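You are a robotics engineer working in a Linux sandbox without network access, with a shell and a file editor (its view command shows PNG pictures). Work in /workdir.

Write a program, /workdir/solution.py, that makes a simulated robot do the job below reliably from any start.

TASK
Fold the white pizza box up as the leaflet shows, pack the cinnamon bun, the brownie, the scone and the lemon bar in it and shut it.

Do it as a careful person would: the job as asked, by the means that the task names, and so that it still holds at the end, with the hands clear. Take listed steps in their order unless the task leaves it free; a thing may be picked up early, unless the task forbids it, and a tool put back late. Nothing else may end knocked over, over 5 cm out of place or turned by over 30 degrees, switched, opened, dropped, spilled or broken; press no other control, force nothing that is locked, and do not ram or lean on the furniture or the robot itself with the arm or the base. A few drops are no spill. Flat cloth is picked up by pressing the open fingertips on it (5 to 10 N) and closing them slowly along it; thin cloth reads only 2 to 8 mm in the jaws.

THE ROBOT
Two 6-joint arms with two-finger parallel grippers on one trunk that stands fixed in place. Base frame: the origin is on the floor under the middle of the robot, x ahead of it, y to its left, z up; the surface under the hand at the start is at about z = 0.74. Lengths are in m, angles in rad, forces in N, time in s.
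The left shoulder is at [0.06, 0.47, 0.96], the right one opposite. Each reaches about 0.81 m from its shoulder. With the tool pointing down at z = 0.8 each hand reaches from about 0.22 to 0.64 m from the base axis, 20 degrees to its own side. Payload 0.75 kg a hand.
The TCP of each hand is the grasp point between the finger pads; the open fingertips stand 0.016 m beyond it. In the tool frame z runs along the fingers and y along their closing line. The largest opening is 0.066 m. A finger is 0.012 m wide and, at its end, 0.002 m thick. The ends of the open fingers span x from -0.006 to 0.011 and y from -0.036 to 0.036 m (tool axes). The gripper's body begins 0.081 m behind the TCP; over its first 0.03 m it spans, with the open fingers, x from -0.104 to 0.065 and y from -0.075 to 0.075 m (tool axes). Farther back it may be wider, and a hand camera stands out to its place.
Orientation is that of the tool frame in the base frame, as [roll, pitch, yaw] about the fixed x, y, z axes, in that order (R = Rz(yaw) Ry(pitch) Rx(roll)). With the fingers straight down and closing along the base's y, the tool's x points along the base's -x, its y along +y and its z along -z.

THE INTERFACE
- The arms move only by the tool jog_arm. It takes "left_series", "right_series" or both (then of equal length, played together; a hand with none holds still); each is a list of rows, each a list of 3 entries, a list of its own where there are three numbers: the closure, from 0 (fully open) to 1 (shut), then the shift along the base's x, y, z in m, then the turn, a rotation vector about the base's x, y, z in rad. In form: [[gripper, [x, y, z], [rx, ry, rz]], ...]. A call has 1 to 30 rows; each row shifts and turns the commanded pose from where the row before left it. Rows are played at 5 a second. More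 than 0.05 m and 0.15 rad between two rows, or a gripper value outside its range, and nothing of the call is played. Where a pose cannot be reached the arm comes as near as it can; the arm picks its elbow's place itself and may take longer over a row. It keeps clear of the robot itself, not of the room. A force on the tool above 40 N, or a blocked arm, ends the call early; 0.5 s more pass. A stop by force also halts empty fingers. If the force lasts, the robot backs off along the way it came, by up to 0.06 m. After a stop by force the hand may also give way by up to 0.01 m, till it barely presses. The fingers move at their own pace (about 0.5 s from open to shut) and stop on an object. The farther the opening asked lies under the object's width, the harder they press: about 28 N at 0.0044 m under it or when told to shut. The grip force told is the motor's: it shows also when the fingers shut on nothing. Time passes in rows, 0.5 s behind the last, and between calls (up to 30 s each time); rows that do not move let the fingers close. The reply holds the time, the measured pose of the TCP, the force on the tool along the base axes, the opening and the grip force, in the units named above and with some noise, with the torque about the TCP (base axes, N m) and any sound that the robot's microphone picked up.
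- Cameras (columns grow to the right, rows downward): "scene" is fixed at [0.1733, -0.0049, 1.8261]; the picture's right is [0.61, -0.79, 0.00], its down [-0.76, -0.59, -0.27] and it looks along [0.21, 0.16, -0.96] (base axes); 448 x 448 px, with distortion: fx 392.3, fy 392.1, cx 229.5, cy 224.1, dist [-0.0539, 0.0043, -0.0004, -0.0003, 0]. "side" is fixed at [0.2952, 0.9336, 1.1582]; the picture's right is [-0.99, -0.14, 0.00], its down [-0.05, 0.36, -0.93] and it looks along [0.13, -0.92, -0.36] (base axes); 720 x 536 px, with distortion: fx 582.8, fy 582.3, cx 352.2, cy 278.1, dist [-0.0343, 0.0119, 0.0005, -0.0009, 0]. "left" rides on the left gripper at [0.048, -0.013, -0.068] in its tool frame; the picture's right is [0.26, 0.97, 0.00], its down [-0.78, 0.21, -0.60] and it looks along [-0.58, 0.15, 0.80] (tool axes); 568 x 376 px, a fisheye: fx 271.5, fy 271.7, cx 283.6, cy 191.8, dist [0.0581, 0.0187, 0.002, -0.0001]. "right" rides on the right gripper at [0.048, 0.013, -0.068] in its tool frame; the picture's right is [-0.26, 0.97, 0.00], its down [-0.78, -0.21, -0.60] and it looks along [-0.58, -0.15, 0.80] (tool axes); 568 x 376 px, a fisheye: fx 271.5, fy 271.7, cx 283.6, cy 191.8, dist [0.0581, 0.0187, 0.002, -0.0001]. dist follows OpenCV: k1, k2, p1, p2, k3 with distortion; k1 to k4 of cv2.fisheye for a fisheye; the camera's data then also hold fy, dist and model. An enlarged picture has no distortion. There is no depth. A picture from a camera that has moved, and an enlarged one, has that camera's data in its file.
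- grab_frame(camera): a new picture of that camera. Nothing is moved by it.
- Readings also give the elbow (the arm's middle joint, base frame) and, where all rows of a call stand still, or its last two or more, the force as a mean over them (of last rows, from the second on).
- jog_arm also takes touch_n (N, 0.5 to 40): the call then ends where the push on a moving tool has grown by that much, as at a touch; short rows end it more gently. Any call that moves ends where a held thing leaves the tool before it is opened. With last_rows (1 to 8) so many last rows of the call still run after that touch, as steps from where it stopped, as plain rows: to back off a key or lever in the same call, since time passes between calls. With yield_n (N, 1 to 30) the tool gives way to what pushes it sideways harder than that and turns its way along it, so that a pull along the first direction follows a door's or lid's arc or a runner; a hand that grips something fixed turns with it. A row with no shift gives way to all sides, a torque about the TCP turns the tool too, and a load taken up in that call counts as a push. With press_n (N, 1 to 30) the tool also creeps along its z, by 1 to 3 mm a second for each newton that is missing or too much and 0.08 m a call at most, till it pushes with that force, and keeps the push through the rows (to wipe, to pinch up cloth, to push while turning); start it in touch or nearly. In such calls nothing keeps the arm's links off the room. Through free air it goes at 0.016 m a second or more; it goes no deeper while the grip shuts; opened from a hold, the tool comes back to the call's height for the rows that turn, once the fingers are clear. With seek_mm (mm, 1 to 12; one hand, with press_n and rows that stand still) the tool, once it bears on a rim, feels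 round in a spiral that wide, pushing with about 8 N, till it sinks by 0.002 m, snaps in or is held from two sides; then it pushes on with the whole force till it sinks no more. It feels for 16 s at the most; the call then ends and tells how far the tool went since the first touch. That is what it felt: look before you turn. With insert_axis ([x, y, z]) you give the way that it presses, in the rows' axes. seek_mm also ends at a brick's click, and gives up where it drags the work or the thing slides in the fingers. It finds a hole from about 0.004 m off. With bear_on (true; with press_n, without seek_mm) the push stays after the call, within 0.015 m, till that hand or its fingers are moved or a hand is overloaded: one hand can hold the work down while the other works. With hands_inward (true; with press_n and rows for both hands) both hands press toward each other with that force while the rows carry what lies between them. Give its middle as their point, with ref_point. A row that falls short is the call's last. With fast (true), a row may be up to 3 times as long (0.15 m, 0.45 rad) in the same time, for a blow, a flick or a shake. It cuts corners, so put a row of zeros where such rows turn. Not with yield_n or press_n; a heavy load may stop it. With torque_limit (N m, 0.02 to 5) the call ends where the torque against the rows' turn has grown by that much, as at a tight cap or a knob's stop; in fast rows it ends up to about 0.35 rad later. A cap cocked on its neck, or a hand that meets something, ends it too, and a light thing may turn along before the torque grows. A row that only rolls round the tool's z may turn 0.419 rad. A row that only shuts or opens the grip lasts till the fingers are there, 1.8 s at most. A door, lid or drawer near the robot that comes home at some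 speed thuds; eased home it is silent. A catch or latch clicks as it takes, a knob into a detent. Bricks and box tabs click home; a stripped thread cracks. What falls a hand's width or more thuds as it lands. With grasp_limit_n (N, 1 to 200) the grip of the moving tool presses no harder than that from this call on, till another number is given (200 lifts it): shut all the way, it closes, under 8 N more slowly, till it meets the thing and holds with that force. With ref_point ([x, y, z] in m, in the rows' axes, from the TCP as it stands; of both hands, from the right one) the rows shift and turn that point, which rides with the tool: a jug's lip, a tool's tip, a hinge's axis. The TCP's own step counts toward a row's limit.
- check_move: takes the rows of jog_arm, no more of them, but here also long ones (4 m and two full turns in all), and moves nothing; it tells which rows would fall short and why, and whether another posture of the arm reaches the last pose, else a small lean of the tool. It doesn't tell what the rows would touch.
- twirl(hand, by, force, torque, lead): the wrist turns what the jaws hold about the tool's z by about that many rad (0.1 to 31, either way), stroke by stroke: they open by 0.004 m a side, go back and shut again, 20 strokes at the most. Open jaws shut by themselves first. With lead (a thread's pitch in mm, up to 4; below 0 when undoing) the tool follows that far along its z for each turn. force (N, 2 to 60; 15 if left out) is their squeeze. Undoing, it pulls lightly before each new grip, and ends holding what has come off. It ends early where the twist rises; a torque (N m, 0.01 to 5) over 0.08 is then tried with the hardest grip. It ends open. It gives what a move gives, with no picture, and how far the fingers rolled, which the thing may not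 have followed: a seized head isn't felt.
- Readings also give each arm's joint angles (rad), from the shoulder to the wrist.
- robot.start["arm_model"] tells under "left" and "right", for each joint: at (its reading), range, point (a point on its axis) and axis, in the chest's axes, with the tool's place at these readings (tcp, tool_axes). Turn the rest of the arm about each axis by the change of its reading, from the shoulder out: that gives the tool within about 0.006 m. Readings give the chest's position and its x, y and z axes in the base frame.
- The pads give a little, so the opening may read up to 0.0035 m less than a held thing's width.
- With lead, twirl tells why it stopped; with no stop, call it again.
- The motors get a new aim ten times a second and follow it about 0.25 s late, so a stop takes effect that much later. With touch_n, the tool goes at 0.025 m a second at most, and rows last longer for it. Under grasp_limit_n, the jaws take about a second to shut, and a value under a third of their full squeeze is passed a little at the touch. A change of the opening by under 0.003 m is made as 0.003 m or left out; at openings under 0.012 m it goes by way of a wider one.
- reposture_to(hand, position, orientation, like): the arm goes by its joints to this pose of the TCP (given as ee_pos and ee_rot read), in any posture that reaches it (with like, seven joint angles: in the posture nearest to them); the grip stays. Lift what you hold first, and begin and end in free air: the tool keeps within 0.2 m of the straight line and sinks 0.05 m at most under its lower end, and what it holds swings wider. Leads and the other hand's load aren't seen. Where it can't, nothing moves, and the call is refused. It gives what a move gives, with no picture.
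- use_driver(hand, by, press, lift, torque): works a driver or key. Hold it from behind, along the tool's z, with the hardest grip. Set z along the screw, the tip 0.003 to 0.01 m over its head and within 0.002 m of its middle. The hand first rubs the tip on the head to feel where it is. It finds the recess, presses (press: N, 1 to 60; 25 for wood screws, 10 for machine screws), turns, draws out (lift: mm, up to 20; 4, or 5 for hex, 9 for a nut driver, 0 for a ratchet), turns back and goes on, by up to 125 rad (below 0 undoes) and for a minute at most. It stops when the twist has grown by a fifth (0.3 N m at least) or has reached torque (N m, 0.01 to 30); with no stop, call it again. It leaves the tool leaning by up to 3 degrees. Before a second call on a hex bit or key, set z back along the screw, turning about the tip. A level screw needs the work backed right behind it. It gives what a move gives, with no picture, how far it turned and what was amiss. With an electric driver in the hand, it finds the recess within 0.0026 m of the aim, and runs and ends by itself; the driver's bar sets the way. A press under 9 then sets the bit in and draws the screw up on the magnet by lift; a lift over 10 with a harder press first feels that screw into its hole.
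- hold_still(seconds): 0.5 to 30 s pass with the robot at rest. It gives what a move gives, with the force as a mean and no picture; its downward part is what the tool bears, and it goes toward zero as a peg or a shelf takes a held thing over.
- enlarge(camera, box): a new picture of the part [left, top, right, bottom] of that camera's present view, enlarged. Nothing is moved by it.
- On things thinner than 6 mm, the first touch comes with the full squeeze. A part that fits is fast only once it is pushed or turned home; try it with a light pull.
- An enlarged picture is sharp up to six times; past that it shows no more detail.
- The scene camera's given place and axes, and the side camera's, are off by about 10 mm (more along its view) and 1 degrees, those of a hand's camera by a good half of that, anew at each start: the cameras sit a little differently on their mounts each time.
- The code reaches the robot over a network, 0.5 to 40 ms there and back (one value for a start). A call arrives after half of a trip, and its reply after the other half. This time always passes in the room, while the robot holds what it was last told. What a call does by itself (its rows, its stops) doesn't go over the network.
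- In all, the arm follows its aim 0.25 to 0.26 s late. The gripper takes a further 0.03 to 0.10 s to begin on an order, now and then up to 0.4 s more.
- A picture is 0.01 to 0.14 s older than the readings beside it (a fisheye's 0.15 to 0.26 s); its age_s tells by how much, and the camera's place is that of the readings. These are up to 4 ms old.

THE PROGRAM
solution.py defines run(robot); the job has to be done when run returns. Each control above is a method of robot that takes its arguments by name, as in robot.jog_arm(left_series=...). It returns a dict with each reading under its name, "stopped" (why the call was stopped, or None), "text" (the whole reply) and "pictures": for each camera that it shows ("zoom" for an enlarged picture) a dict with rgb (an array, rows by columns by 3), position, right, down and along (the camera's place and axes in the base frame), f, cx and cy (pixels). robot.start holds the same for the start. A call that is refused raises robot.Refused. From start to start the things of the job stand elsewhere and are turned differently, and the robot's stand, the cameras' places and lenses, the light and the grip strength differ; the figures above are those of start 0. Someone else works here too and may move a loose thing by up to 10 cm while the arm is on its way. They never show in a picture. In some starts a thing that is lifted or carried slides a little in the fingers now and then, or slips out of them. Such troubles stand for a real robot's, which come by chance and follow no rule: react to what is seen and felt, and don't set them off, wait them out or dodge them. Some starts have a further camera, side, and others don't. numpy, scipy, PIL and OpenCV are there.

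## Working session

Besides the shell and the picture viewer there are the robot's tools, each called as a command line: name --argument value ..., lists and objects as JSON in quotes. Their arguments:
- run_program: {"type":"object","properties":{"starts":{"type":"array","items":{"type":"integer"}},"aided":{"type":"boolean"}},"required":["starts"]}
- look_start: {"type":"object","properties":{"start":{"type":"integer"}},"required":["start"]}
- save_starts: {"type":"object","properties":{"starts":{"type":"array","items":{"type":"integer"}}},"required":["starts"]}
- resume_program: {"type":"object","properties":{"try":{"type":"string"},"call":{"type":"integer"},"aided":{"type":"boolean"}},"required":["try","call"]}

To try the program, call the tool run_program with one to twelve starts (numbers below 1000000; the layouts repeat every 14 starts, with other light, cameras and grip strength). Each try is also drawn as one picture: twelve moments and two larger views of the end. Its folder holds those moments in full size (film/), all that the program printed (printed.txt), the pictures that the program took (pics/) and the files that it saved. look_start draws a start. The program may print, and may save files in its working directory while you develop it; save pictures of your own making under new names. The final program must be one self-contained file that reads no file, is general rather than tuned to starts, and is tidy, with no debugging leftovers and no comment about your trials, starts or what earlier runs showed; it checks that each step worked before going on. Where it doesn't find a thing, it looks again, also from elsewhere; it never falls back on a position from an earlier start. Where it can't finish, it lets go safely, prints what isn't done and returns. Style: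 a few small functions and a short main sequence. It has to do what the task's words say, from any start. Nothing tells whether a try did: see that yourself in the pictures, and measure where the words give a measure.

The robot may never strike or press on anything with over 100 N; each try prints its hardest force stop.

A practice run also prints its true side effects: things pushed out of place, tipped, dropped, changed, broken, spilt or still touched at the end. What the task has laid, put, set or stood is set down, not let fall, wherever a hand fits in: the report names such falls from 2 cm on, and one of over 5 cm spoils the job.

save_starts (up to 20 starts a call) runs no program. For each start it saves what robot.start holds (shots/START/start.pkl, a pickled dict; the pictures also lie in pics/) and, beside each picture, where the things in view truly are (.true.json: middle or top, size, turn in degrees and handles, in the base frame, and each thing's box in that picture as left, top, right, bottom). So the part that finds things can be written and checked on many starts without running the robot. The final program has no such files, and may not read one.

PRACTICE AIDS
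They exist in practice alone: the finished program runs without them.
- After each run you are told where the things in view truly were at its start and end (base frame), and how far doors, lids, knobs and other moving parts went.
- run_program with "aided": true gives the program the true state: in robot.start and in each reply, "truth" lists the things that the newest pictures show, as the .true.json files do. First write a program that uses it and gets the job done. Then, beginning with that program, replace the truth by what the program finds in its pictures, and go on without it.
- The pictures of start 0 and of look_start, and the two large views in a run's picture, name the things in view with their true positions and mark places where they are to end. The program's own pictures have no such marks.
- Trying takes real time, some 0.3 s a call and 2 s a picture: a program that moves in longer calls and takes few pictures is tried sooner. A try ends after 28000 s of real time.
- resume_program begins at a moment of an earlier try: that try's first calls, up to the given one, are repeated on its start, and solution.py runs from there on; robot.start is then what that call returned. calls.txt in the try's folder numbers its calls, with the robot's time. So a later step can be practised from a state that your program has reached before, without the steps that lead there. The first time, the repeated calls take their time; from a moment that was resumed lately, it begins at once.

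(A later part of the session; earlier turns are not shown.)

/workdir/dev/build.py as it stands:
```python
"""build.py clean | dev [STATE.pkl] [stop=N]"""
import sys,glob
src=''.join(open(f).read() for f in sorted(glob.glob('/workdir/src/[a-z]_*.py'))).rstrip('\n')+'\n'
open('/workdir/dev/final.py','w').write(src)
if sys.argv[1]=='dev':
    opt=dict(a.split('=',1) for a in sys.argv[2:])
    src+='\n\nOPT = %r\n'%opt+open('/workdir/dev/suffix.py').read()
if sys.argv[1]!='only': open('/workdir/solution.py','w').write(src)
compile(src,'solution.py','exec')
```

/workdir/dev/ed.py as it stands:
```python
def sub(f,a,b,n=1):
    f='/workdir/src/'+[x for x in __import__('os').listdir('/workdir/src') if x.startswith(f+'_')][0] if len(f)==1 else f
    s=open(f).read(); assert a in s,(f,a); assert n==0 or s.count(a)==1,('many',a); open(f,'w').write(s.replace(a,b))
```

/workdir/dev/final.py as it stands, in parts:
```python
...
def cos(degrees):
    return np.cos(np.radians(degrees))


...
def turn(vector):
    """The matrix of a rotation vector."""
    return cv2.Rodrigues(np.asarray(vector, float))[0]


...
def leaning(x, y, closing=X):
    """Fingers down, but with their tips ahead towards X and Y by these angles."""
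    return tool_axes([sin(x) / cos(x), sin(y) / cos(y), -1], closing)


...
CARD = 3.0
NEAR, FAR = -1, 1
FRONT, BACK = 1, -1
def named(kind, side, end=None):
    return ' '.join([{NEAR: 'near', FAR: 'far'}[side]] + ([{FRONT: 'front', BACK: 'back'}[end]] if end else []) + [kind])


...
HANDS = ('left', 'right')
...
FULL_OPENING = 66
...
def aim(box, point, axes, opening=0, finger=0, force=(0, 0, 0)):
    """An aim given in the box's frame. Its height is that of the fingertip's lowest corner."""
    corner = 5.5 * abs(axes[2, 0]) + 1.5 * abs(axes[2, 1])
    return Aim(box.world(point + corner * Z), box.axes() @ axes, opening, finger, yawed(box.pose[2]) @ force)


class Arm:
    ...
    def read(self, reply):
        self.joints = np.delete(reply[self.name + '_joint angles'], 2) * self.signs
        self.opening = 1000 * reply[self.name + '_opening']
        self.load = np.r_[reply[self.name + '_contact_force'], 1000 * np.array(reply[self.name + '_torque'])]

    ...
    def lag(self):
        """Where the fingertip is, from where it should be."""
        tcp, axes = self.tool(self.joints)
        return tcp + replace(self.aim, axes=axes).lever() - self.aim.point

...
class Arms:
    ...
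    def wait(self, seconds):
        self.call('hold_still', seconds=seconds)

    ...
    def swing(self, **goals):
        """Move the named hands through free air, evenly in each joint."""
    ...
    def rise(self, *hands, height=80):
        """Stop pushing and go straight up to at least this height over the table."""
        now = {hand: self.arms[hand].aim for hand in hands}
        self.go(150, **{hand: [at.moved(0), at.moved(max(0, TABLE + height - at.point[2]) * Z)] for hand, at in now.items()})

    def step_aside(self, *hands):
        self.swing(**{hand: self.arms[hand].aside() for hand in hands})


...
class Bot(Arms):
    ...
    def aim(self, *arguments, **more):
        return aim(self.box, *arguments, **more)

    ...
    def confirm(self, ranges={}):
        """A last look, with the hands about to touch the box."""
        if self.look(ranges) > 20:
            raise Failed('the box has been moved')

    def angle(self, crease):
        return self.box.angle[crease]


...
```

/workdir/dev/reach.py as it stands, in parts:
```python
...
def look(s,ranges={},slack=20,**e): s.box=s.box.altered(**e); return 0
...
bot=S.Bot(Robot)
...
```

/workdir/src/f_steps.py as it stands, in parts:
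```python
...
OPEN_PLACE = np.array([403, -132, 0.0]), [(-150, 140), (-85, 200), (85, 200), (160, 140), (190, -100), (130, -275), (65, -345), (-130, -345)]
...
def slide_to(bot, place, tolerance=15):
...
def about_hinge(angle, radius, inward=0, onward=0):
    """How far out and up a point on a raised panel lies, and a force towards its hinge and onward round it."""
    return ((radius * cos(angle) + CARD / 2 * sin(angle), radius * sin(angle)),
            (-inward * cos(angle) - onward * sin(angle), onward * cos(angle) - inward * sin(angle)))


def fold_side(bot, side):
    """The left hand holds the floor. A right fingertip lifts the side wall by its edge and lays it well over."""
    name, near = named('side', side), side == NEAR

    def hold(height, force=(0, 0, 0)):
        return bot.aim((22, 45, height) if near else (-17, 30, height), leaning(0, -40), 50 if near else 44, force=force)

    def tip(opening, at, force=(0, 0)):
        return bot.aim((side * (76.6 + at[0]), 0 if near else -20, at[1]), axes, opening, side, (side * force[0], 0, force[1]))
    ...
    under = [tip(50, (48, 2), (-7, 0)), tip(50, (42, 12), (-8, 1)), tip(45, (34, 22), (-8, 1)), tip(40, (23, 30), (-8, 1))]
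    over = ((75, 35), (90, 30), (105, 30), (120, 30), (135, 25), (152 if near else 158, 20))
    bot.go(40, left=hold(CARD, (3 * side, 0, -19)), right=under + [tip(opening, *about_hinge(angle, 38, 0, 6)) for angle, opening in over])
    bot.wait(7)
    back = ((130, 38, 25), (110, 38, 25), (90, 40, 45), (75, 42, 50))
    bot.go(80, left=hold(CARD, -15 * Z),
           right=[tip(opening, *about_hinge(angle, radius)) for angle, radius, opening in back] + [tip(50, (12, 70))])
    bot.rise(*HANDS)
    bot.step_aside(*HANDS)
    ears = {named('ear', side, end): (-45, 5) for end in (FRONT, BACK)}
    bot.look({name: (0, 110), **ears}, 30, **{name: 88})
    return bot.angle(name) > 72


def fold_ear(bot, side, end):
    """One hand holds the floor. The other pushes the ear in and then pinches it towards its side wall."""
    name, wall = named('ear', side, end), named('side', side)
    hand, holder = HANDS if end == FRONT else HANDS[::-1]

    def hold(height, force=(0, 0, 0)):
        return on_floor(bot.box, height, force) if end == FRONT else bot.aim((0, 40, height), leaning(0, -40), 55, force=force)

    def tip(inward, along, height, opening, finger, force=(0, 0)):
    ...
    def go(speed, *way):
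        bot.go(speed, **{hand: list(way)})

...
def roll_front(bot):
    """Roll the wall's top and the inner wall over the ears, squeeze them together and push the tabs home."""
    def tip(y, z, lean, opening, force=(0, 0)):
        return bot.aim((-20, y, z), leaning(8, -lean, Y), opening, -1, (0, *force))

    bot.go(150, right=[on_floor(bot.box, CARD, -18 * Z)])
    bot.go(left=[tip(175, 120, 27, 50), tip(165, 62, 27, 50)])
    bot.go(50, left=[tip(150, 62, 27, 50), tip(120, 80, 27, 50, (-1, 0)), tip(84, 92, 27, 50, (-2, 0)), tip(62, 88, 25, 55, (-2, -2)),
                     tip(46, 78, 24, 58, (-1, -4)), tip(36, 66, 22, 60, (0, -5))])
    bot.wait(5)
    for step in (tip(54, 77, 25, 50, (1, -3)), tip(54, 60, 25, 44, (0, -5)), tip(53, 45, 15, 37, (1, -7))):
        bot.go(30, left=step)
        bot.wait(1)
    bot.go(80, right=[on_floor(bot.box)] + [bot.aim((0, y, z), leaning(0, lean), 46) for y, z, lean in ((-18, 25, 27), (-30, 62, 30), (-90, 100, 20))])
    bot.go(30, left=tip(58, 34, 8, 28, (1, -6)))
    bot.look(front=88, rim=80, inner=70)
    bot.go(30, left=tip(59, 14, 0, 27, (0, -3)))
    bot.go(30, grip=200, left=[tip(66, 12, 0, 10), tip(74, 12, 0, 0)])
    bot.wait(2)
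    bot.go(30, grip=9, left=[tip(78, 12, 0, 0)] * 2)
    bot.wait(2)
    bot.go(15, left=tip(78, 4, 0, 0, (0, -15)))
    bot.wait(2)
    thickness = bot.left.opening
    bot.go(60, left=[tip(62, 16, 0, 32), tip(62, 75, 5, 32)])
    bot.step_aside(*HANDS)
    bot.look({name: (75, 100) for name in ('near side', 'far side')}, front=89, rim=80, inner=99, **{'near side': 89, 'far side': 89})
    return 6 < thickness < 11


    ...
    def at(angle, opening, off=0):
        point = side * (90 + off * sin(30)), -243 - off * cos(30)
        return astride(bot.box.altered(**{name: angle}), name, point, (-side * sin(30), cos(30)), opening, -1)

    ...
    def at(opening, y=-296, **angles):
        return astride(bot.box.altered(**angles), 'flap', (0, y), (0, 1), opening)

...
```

```bash
cd /workdir; python3 - <<'EOF'
import sys; sys.path.append('dev')
from ed import sub
s=open('src/f_steps.py').read()
a=s.index('def fold_side(bot, side):'); b=s.index('def fold_ear(')
s=s[:a]+'''def beside(box, side, opening, at, axes, force=(0, 0)):
    """The outer fingertip so far out from a side wall's hinge and so far up."""
    return aim(box, (side * (76.6 + at[0]), -10 - 10 * side, at[1]), axes, opening, side, (side * force[0], 0, force[1]))


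def holding_floor(box, side, height, force=(0, 0, 0)):
    """The left fingertips on the floor, clear of the side wall that is being folded."""
    return aim(box, (22, 45, height) if side == NEAR else (-17, 30, height), leaning(0, -40), 47 - 3 * side, force=force)


def start_near_side(bot):
    """Push a finger pad against the flat wall's edge and lift it by friction, till a crease stays."""
    def tip(at, force=(0, 0)):
        return beside(bot.box, NEAR, FULL_OPENING, at, leaning(7, 0), force)

    def hold(height, force=(0, 0, 0)):
        return holding_floor(bot.box, NEAR, height, force)

    bot.swing(left=hold(80), right=tip((60, 80)))
    for _ in range(3):
        bot.confirm()
        bot.go(70, left=[hold(CARD + 3), hold(CARD, -19 * Z)], right=[tip((57, 12)), tip((57, 6))])
        bot.go(70, right=tip((56, 0), (0, -1)))
        for down in (2, 0, -2):
            bot.go(30, left=hold(CARD, (-5, 0, -19)), right=tip((51, 0), (-12, -down)))
            if bot.right.lag()[0] > -4:
                break
        bot.go(25, right=[tip((51, 0), (-12, 0))] + [tip(*about_hinge(angle, 50, 12, 5)) for angle in (6, 14, 22, 28, 36)])
        slipped = np.linalg.norm(bot.right.lag()) > 14
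        bot.go(60, left=hold(CARD, -19 * Z), right=[tip(at) for at in ((46, 28), (62, 26))])
        if not slipped:
            return


def start_far_side(bot):
    """Hold the flat wall down and tilt the blank up by the near wall, till a crease stays."""
    def hold(height, force=(0, 0, 0)):
        return bot.aim((106, -15, height), leaning(0, 12, Y), 40, force=force)

    def wall(tilt, opening, height=26, lift=0):
        rotation = turn(np.radians(tilt) * Y)
        point = 76.6 * X + rotation @ [-153.2 - height * cos(bot.angle('near side')), 30, height]
        return bot.aim(point, rotation @ leaning(0, -35), opening, force=lift * Z)

    bot.swing(left=wall(0, 40, 80), right=hold(80))
    bot.confirm()
    bot.go(120, left=wall(0, 40), right=[hold(10), hold(CARD, -14 * Z)])
    bot.go(grip=12, left=[wall(0, 0)] * 3)
    bot.go(70, left=[wall(tilt, 0, lift=2) for tilt in (8, 16, 24, 34)])
    bot.wait(4)
    bot.go(70, left=[wall(24, 0), wall(15, 0)])
    bot.rise('right')
    bot.go(60, left=[wall(8, 0), wall(1, 0)] + [wall(1, 36)] * 2 + [wall(0, 36, 80)])
    bot.swing(left=holding_floor(bot.box, FAR, 80), right=beside(bot.box, FAR, 50, (62, 80), leaning(-7, 12)))


def fold_side(bot, side):
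    """The left hand holds the floor. A right fingertip gets under the side wall and lays it well over."""
    name = named('side', side)

    def tip(opening, at, force=(0, 0)):
        return beside(bot.box, side, opening, at, leaning(5, 10) if side == NEAR else leaning(-7, 12), force)

    def hold(height, force=(0, 0, 0)):
        return holding_floor(bot.box, side, height, force)

    slide_to(bot, OPEN_PLACE, 25)
    if bot.angle(name) > 30:
        bot.swing(left=hold(80), right=tip(50, (62, 80)))
    else:
        (start_near_side if side == NEAR else start_far_side)(bot)
        bot.box.angle[name] = 13
    bot.look()
    bot.go(80, left=[hold(CARD + 3), hold(CARD, -19 * Z)], right=[tip(50, (62, 12)), tip(50, (60, 2))])
    under = [tip(50, (48, 2), (-7, 0)), tip(50, (42, 12), (-8, 1)), tip(45, (34, 22), (-8, 1)), tip(40, (23, 30), (-8, 1))]
    over = ((75, 35), (90, 30), (105, 30), (120, 30), (135, 25), (155 + 3 * side, 20))
    bot.go(40, left=hold(CARD, (3 * side, 0, -19)),
           right=under + [tip(opening, *about_hinge(angle, 38, 0, 6)) for angle, opening in over])
    bot.wait(7)
    back = ((130, 38, 25), (110, 38, 25), (90, 40, 45), (75, 42, 50))
    bot.go(80, left=hold(CARD, -15 * Z),
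           right=[tip(opening, *about_hinge(angle, radius)) for angle, radius, opening in back] + [tip(50, (12, 70))])
    bot.rise(*HANDS)
    bot.step_aside(*HANDS)
    ears = {named('ear', side, end): (-45, 5) for end in (FRONT, BACK)}
    bot.look({name: (0, 110), **ears}, 30, **{name: 88})
    return bot.angle(name) > 72


'''+s[b:]
a=s.index("    bot.look(front=88, rim=80, inner=70)"); b=s.index("    bot.step_aside(*HANDS)\n    bot.look({name: (75, 100)")
s=s[:a]+'''    bot.look(front=88, rim=90, inner=55)
    for lean in (-7, -10, -13):
        bot.go(30, left=tip(59, 12, lean, 28, (0, -3)))
        bot.go(30, grip=200, left=[tip(66, 10, lean, 10), tip(74, 10, lean, 0)])
        bot.wait(2)
        if bot.left.opening < 11:
            break
    bot.go(30, grip=9, left=[tip(78, 10, 0, 0)] * 2)
    bot.wait(2)
    bot.go(15, left=tip(78, 8, 0, 0, (0, -15)))
    bot.wait(2)
    thickness = bot.left.opening
    bot.go(60, left=[tip(78, 12, 0, 0)] + [tip(55, 12, 0, 46)] * 4 + [tip(55, 80, 5, 46)])
'''+s[b:]
open('src/f_steps.py','w').write(s)
EOF
python3 dev/build.py dev; python3 dev/dry2.py 1 v | sed -n 8,18p | cut -c1-190; python3 dev/reach.py "[4,5]" "[350,375,400,425]" "[-175,-150,-125,-100,-75]" "[-24,-12,0,12]"
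```

```text
calibrate the arms         True [ 403. -132.    0.] 52s l el1.09 p0.69 r-1.9..1.8 r el1.23 p0.71 r-1.2..2.5
place the blank            True [ 403. -132.    0.] 10s l el1.41 p0.65 r1.0..1.4 r el1.72 p0.63 r1.7..2.1
fold the near side wall    True [ 403. -132.    0.] 32s 7:rail/platform:936 l el0.98 p0.67 r1.0..1.4 r el1.74 p0.43 r1.7..2.7
fold the far side wall     FAILED the left hand cannot reach [ 366. -102.  851.] @[('fold_side', 933), ('start_far_side', 911)] [ 403. -132.    0.] 7s l el1.24 p0.55 r0.9..1.4 r el1.16 p0.96
fold the far back ear      True [ 403. -132.    0.] 34s 0:swl969:f-/near side 0:swr969:f-/far side l el1.07 p0.56 r1.0..1.4 r el1.22 p0.73 r0.5..2.1
fold the near back ear     True [ 403. -132.    0.] 34s l el1.07 p0.61 r1.1..1.4 r el1.94 p0.42 r1.7..2.3
fold the far front ear     True [400. -75.   0.] 42s l el0.90 p0.59 r1.0..1.4 r el1.55 p0.63 r1.7..2.2
fold the near front ear    True [400. -75.   0.] 33s l el1.49 p0.37 r1.1..1.5 r el1.55 p0.69 r1.7..2.2
raise the front wall       True [400. -75.   0.] 36s 12:f-/fish:1020 l el1.30 p0.55 r-0.7..1.5 r el1.56 p0.53 r1.7..2.7
roll the front wall over   True [400. -75.   0.] 41s 13:f-/fish:1034 l el0.78 p0.43 r-1.1..1.4 r el1.58 p0.59 r1.7..2.1
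raise the back wall        True [400. -75.   0.] 36s l el1.03 p0.61 r-1.1..1.3 r el1.67 p0.94 r-1.0..1.7
4 fold the near side wall   yaws [-24, -12, 0, 12] x [350, 375, 400, 425]
  -175 LLLL LLLL PPLL PP..
  -150 LLLL RPLL PP.. PP..
  -125 RRLL RPPL PP.. PP..
  -100 RRRL RPP. PP.. PP..
   -75 RRRL RPP. PP.. PP..
5 fold the far side wall   yaws [-24, -12, 0, 12] x [350, 375, 400, 425]
  -175 LLLL LLLL LLLL PeLL
  -150 LLLL LLLL PLLL P..L
  -125 LLLL eLLL P.eL P..R
  -100 LLLL .eLL P..e P.eR
   -75 eLLL ..eL P..R P.RRTraceback (most recent call last):
  File "/workdir/dev/reach.py", line 51, in <module>
    bot=attempt(bot,[398,-135,0] if k<8 else [400,-70,-3] if k<19 else [390,20,0],step,args)
  File "/workdir/dev/reach.py", line 33, in attempt
    step(b,*args); return b
    ~~~~^^^^^^^^^
  File "/workdir/dev/final.py", line 933, in fold_side
    (start_near_side if side == NEAR else start_far_side)(bot)
    ~~~~~~~~~~~~~~~~~~~~~~~~~~~~~~~~~~~~~~~~~~~~~~~~~~~~~^^^^^
  File "/workdir/dev/final.py", line 911, in start_far_side
    bot.go(70, left=[wall(tilt, 0, lift=2) for tilt in (8, 16, 24, 34)])
    ~~~~~~^^^^^^^^^^^^^^^^^^^^^^^^^^^^^^^^^^^^^^^^^^^^^^^^^^^^^^^^^^^^^^
  File "/workdir/dev/final.py", line 595, in go
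    steps.append({hand: (self.joints_for(hand, goal), goal) for hand, goal in goals.items()})
                         ~~~~~~~~~~~~~~~^^^^^^^^^^^^
  File "/workdir/dev/final.py", line 535, in joints_for
    raise Failed(f'the {hand} hand cannot reach {goal.point.round()}')
final.Failed: the left hand cannot reach [ 361. -105.  851.]
```

```bash
cd /workdir && wc -l src/*.py && cat src/a_base.py src/b_box.py
```

```text
   64 src/a_base.py
  108 src/b_box.py
  206 src/c_vision.py
  238 src/d_arms.py
  180 src/e_bot.py
  427 src/f_steps.py
  148 src/g_end.py
 1371 total
"""Fold the pizza box, pack the four pastries and shut the lid.

Lengths are in mm and forces in N. Angles are in degrees, except joint angles and rotation vectors.
In the box's own frame X runs across the tray, Y towards its front wall and Z up from the table.
"""
import copy
import re
from dataclasses import dataclass, field, replace

import cv2
import numpy as np
from scipy.optimize import differential_evolution, least_squares
from scipy.spatial.transform import Rotation

TABLE = 740.0
BOARD = 10.0
X, Y, Z = np.eye(3)


class Failed(Exception):
    """A step did not work and trying again did not help."""


def sin(degrees):
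    return np.sin(np.radians(degrees))


def cos(degrees):
    return np.cos(np.radians(degrees))


def unit(vector):
    return np.asarray(vector, float) / np.linalg.norm(vector)


def wrap(angle, period=360):
    return (angle + period / 2) % period - period / 2


def turn(vector):
    """The matrix of a rotation vector."""
    return cv2.Rodrigues(np.asarray(vector, float))[0]


def turn_vector(matrix):
    return Rotation.from_matrix(matrix).as_rotvec()


def yawed(degrees):
    return turn(np.radians(degrees) * Z)


def tool_axes(along, closing):
    """The tool frame with these directions of the fingers and of their closing line."""
    along = unit(along)
    closing = unit(closing - along * np.dot(closing, along))
    return np.c_[np.cross(closing, along), closing, along]


def leaning(x, y, closing=X):
    """Fingers down, but with their tips ahead towards X and Y by these angles."""
    return tool_axes([sin(x) / cos(x), sin(y) / cos(y), -1], closing)


# ---------------------------------------------------------------- the box

CARD = 3.0
NEAR, FAR = -1, 1
FRONT, BACK = 1, -1


def named(kind, side, end=None):
    return ' '.join([{NEAR: 'near', FAR: 'far'}[side]] + ([{FRONT: 'front', BACK: 'back'}[end]] if end else []) + [kind])


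def blank_panels():
    """Each panel of the flat blank: its parent, its hinge's offset, its outward direction and its outline."""
    def mirrored(*half):
        return np.array([*half, *[(-x, y) for x, y in half[::-1]]])

    panels = {
        'floor': (None, 0, Y, mirrored((76.6, 81.6), (76.6, -81.6))),
        'front': ('floor', 81.6, Y, mirrored((78.1, 132.6), (78.1, 81.6))),
        'rim': ('front', 132.6, Y, mirrored((73.7, 139.4), (73.7, 132.6))),
        'inner': ('rim', 139.4, Y, mirrored((24, 187.9), (27, 190.9), (57, 190.9), (60, 187.9), (70.9, 187.9),
                                            (73.7, 139.4))),
        'back': ('floor', 81.6, -Y, mirrored((76.6, -81.6), (76.6, -132.4))),
        'lid': ('back', 132.4, -Y, mirrored((72.4, -132.4), (72.4, -285))),
        'flap': ('lid', 285, -Y, mirrored((67.7, -285), (55.5, -329.4)))}
    wall = np.array([(76.6, 78.2), (127.6, 78.2), (127.6, -78.2), (76.6, -78.2)])
    ear = np.array([(79.7, 137.5), (115.6, 137.5), (125.7, 117.3), (125.7, 78.2), (79.7, 78.2)])
    wing = np.array([(72.4, -139.3), (80, -141.1), (88.5, -146.4), (96, -154.5), (105.5, -168.3), (115.1, -186.6),
                     (115.1, -263.3), (72.4, -280.1)])[::-1]
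    for side in (NEAR, FAR):
        panels[named('side', side)] = ('floor', 76.6, side * X, (wall * (side, 1))[::side])
        panels[named('wing', side)] = ('lid', 72.2, side * X, (wing * (side, 1))[::-side])
        for end in (FRONT, BACK):
            panels[named('ear', side, end)] = (named('side', side), 78.2, end * Y, (ear * (side, end))[::side * end])
    return panels


PANELS = blank_panels()


def on_blank(point):
    return any(cv2.pointPolygonTest(outline.astype('f4'), tuple(point), False) >= 0 for *_, outline in PANELS.values())


def edges_of(outline):
    """Start, run and outward normal of each edge of an outline."""
    run = np.roll(outline, -1, 0) - outline
    return outline, run, run[:, ::-1] * (-1, 1) / np.linalg.norm(run, axis=1)[:, None]


def blank_border():
    """Points along the upper edge of the flat blank's border, and their outward normals."""
    points, normals = [], []
    for *_, outline in PANELS.values():
        for start, run, normal in zip(*edges_of(outline)):
            length = np.linalg.norm(run)
            for point in [start + run * u / length for u in np.arange(3, length - 2, 4)]:
                if not any(on_blank(point + gap * normal) for gap in (1, 4, 8)):
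                    points.append([*point, CARD])
                    normals.append([*normal, 0])
    return np.array(points), np.array(normals)


BORDER, BORDER_NORMALS = blank_border()
CUT_EDGES = {name: [k for k, (start, run, normal) in enumerate(zip(*edges_of(outline)))
                    if not on_blank(start + run / 2 + 0.8 * normal)] for name, (*_, outline) in PANELS.items()}


class Box:
    """Where the box stands (x, y, yaw), how far it is tipped over its front edge and how its creases are bent."""

    def __init__(self, pose):
        self.pose = np.array(pose, float)
        self.tip = 0.0
        self.angle = dict.fromkeys(PANELS, 0.0)

    def altered(self, pose=None, **angles):
        other = Box(self.pose if pose is None else pose)
        other.tip = angles.pop('tip', self.tip)
        other.angle = {**self.angle, **angles}
        return other

    def axes(self):
        return yawed(self.pose[2]) @ turn(-np.radians(self.tip) * X)

    def world(self, points):
        edge = 83 * Y
        return (np.asarray(points) - edge) @ self.axes().T + yawed(self.pose[2]) @ edge + [*self.pose[:2], TABLE]

    def local(self, points):
        return (points - self.world([0, 0, 0])) @ self.axes()

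    def frames(self):
        """For each panel, the rotation and shift that take the flat blank's points into the box's frame."""
        frames = {'floor': (np.eye(3), np.zeros(3))}
        for name, (parent, offset, out, _) in PANELS.items():
            if parent:
                hinge = offset * out + CARD / 2 * Z
                bend = turn(np.radians(self.angle[name]) * np.array([out[1], -out[0], 0]))
                rotation, shift = frames[parent]
                frames[name] = rotation @ bend, rotation @ (hinge - bend @ hinge) + shift
        return frames

    def on(self, panel, point):
        rotation, shift = self.frames()[panel]
        return rotation @ point + shift
```

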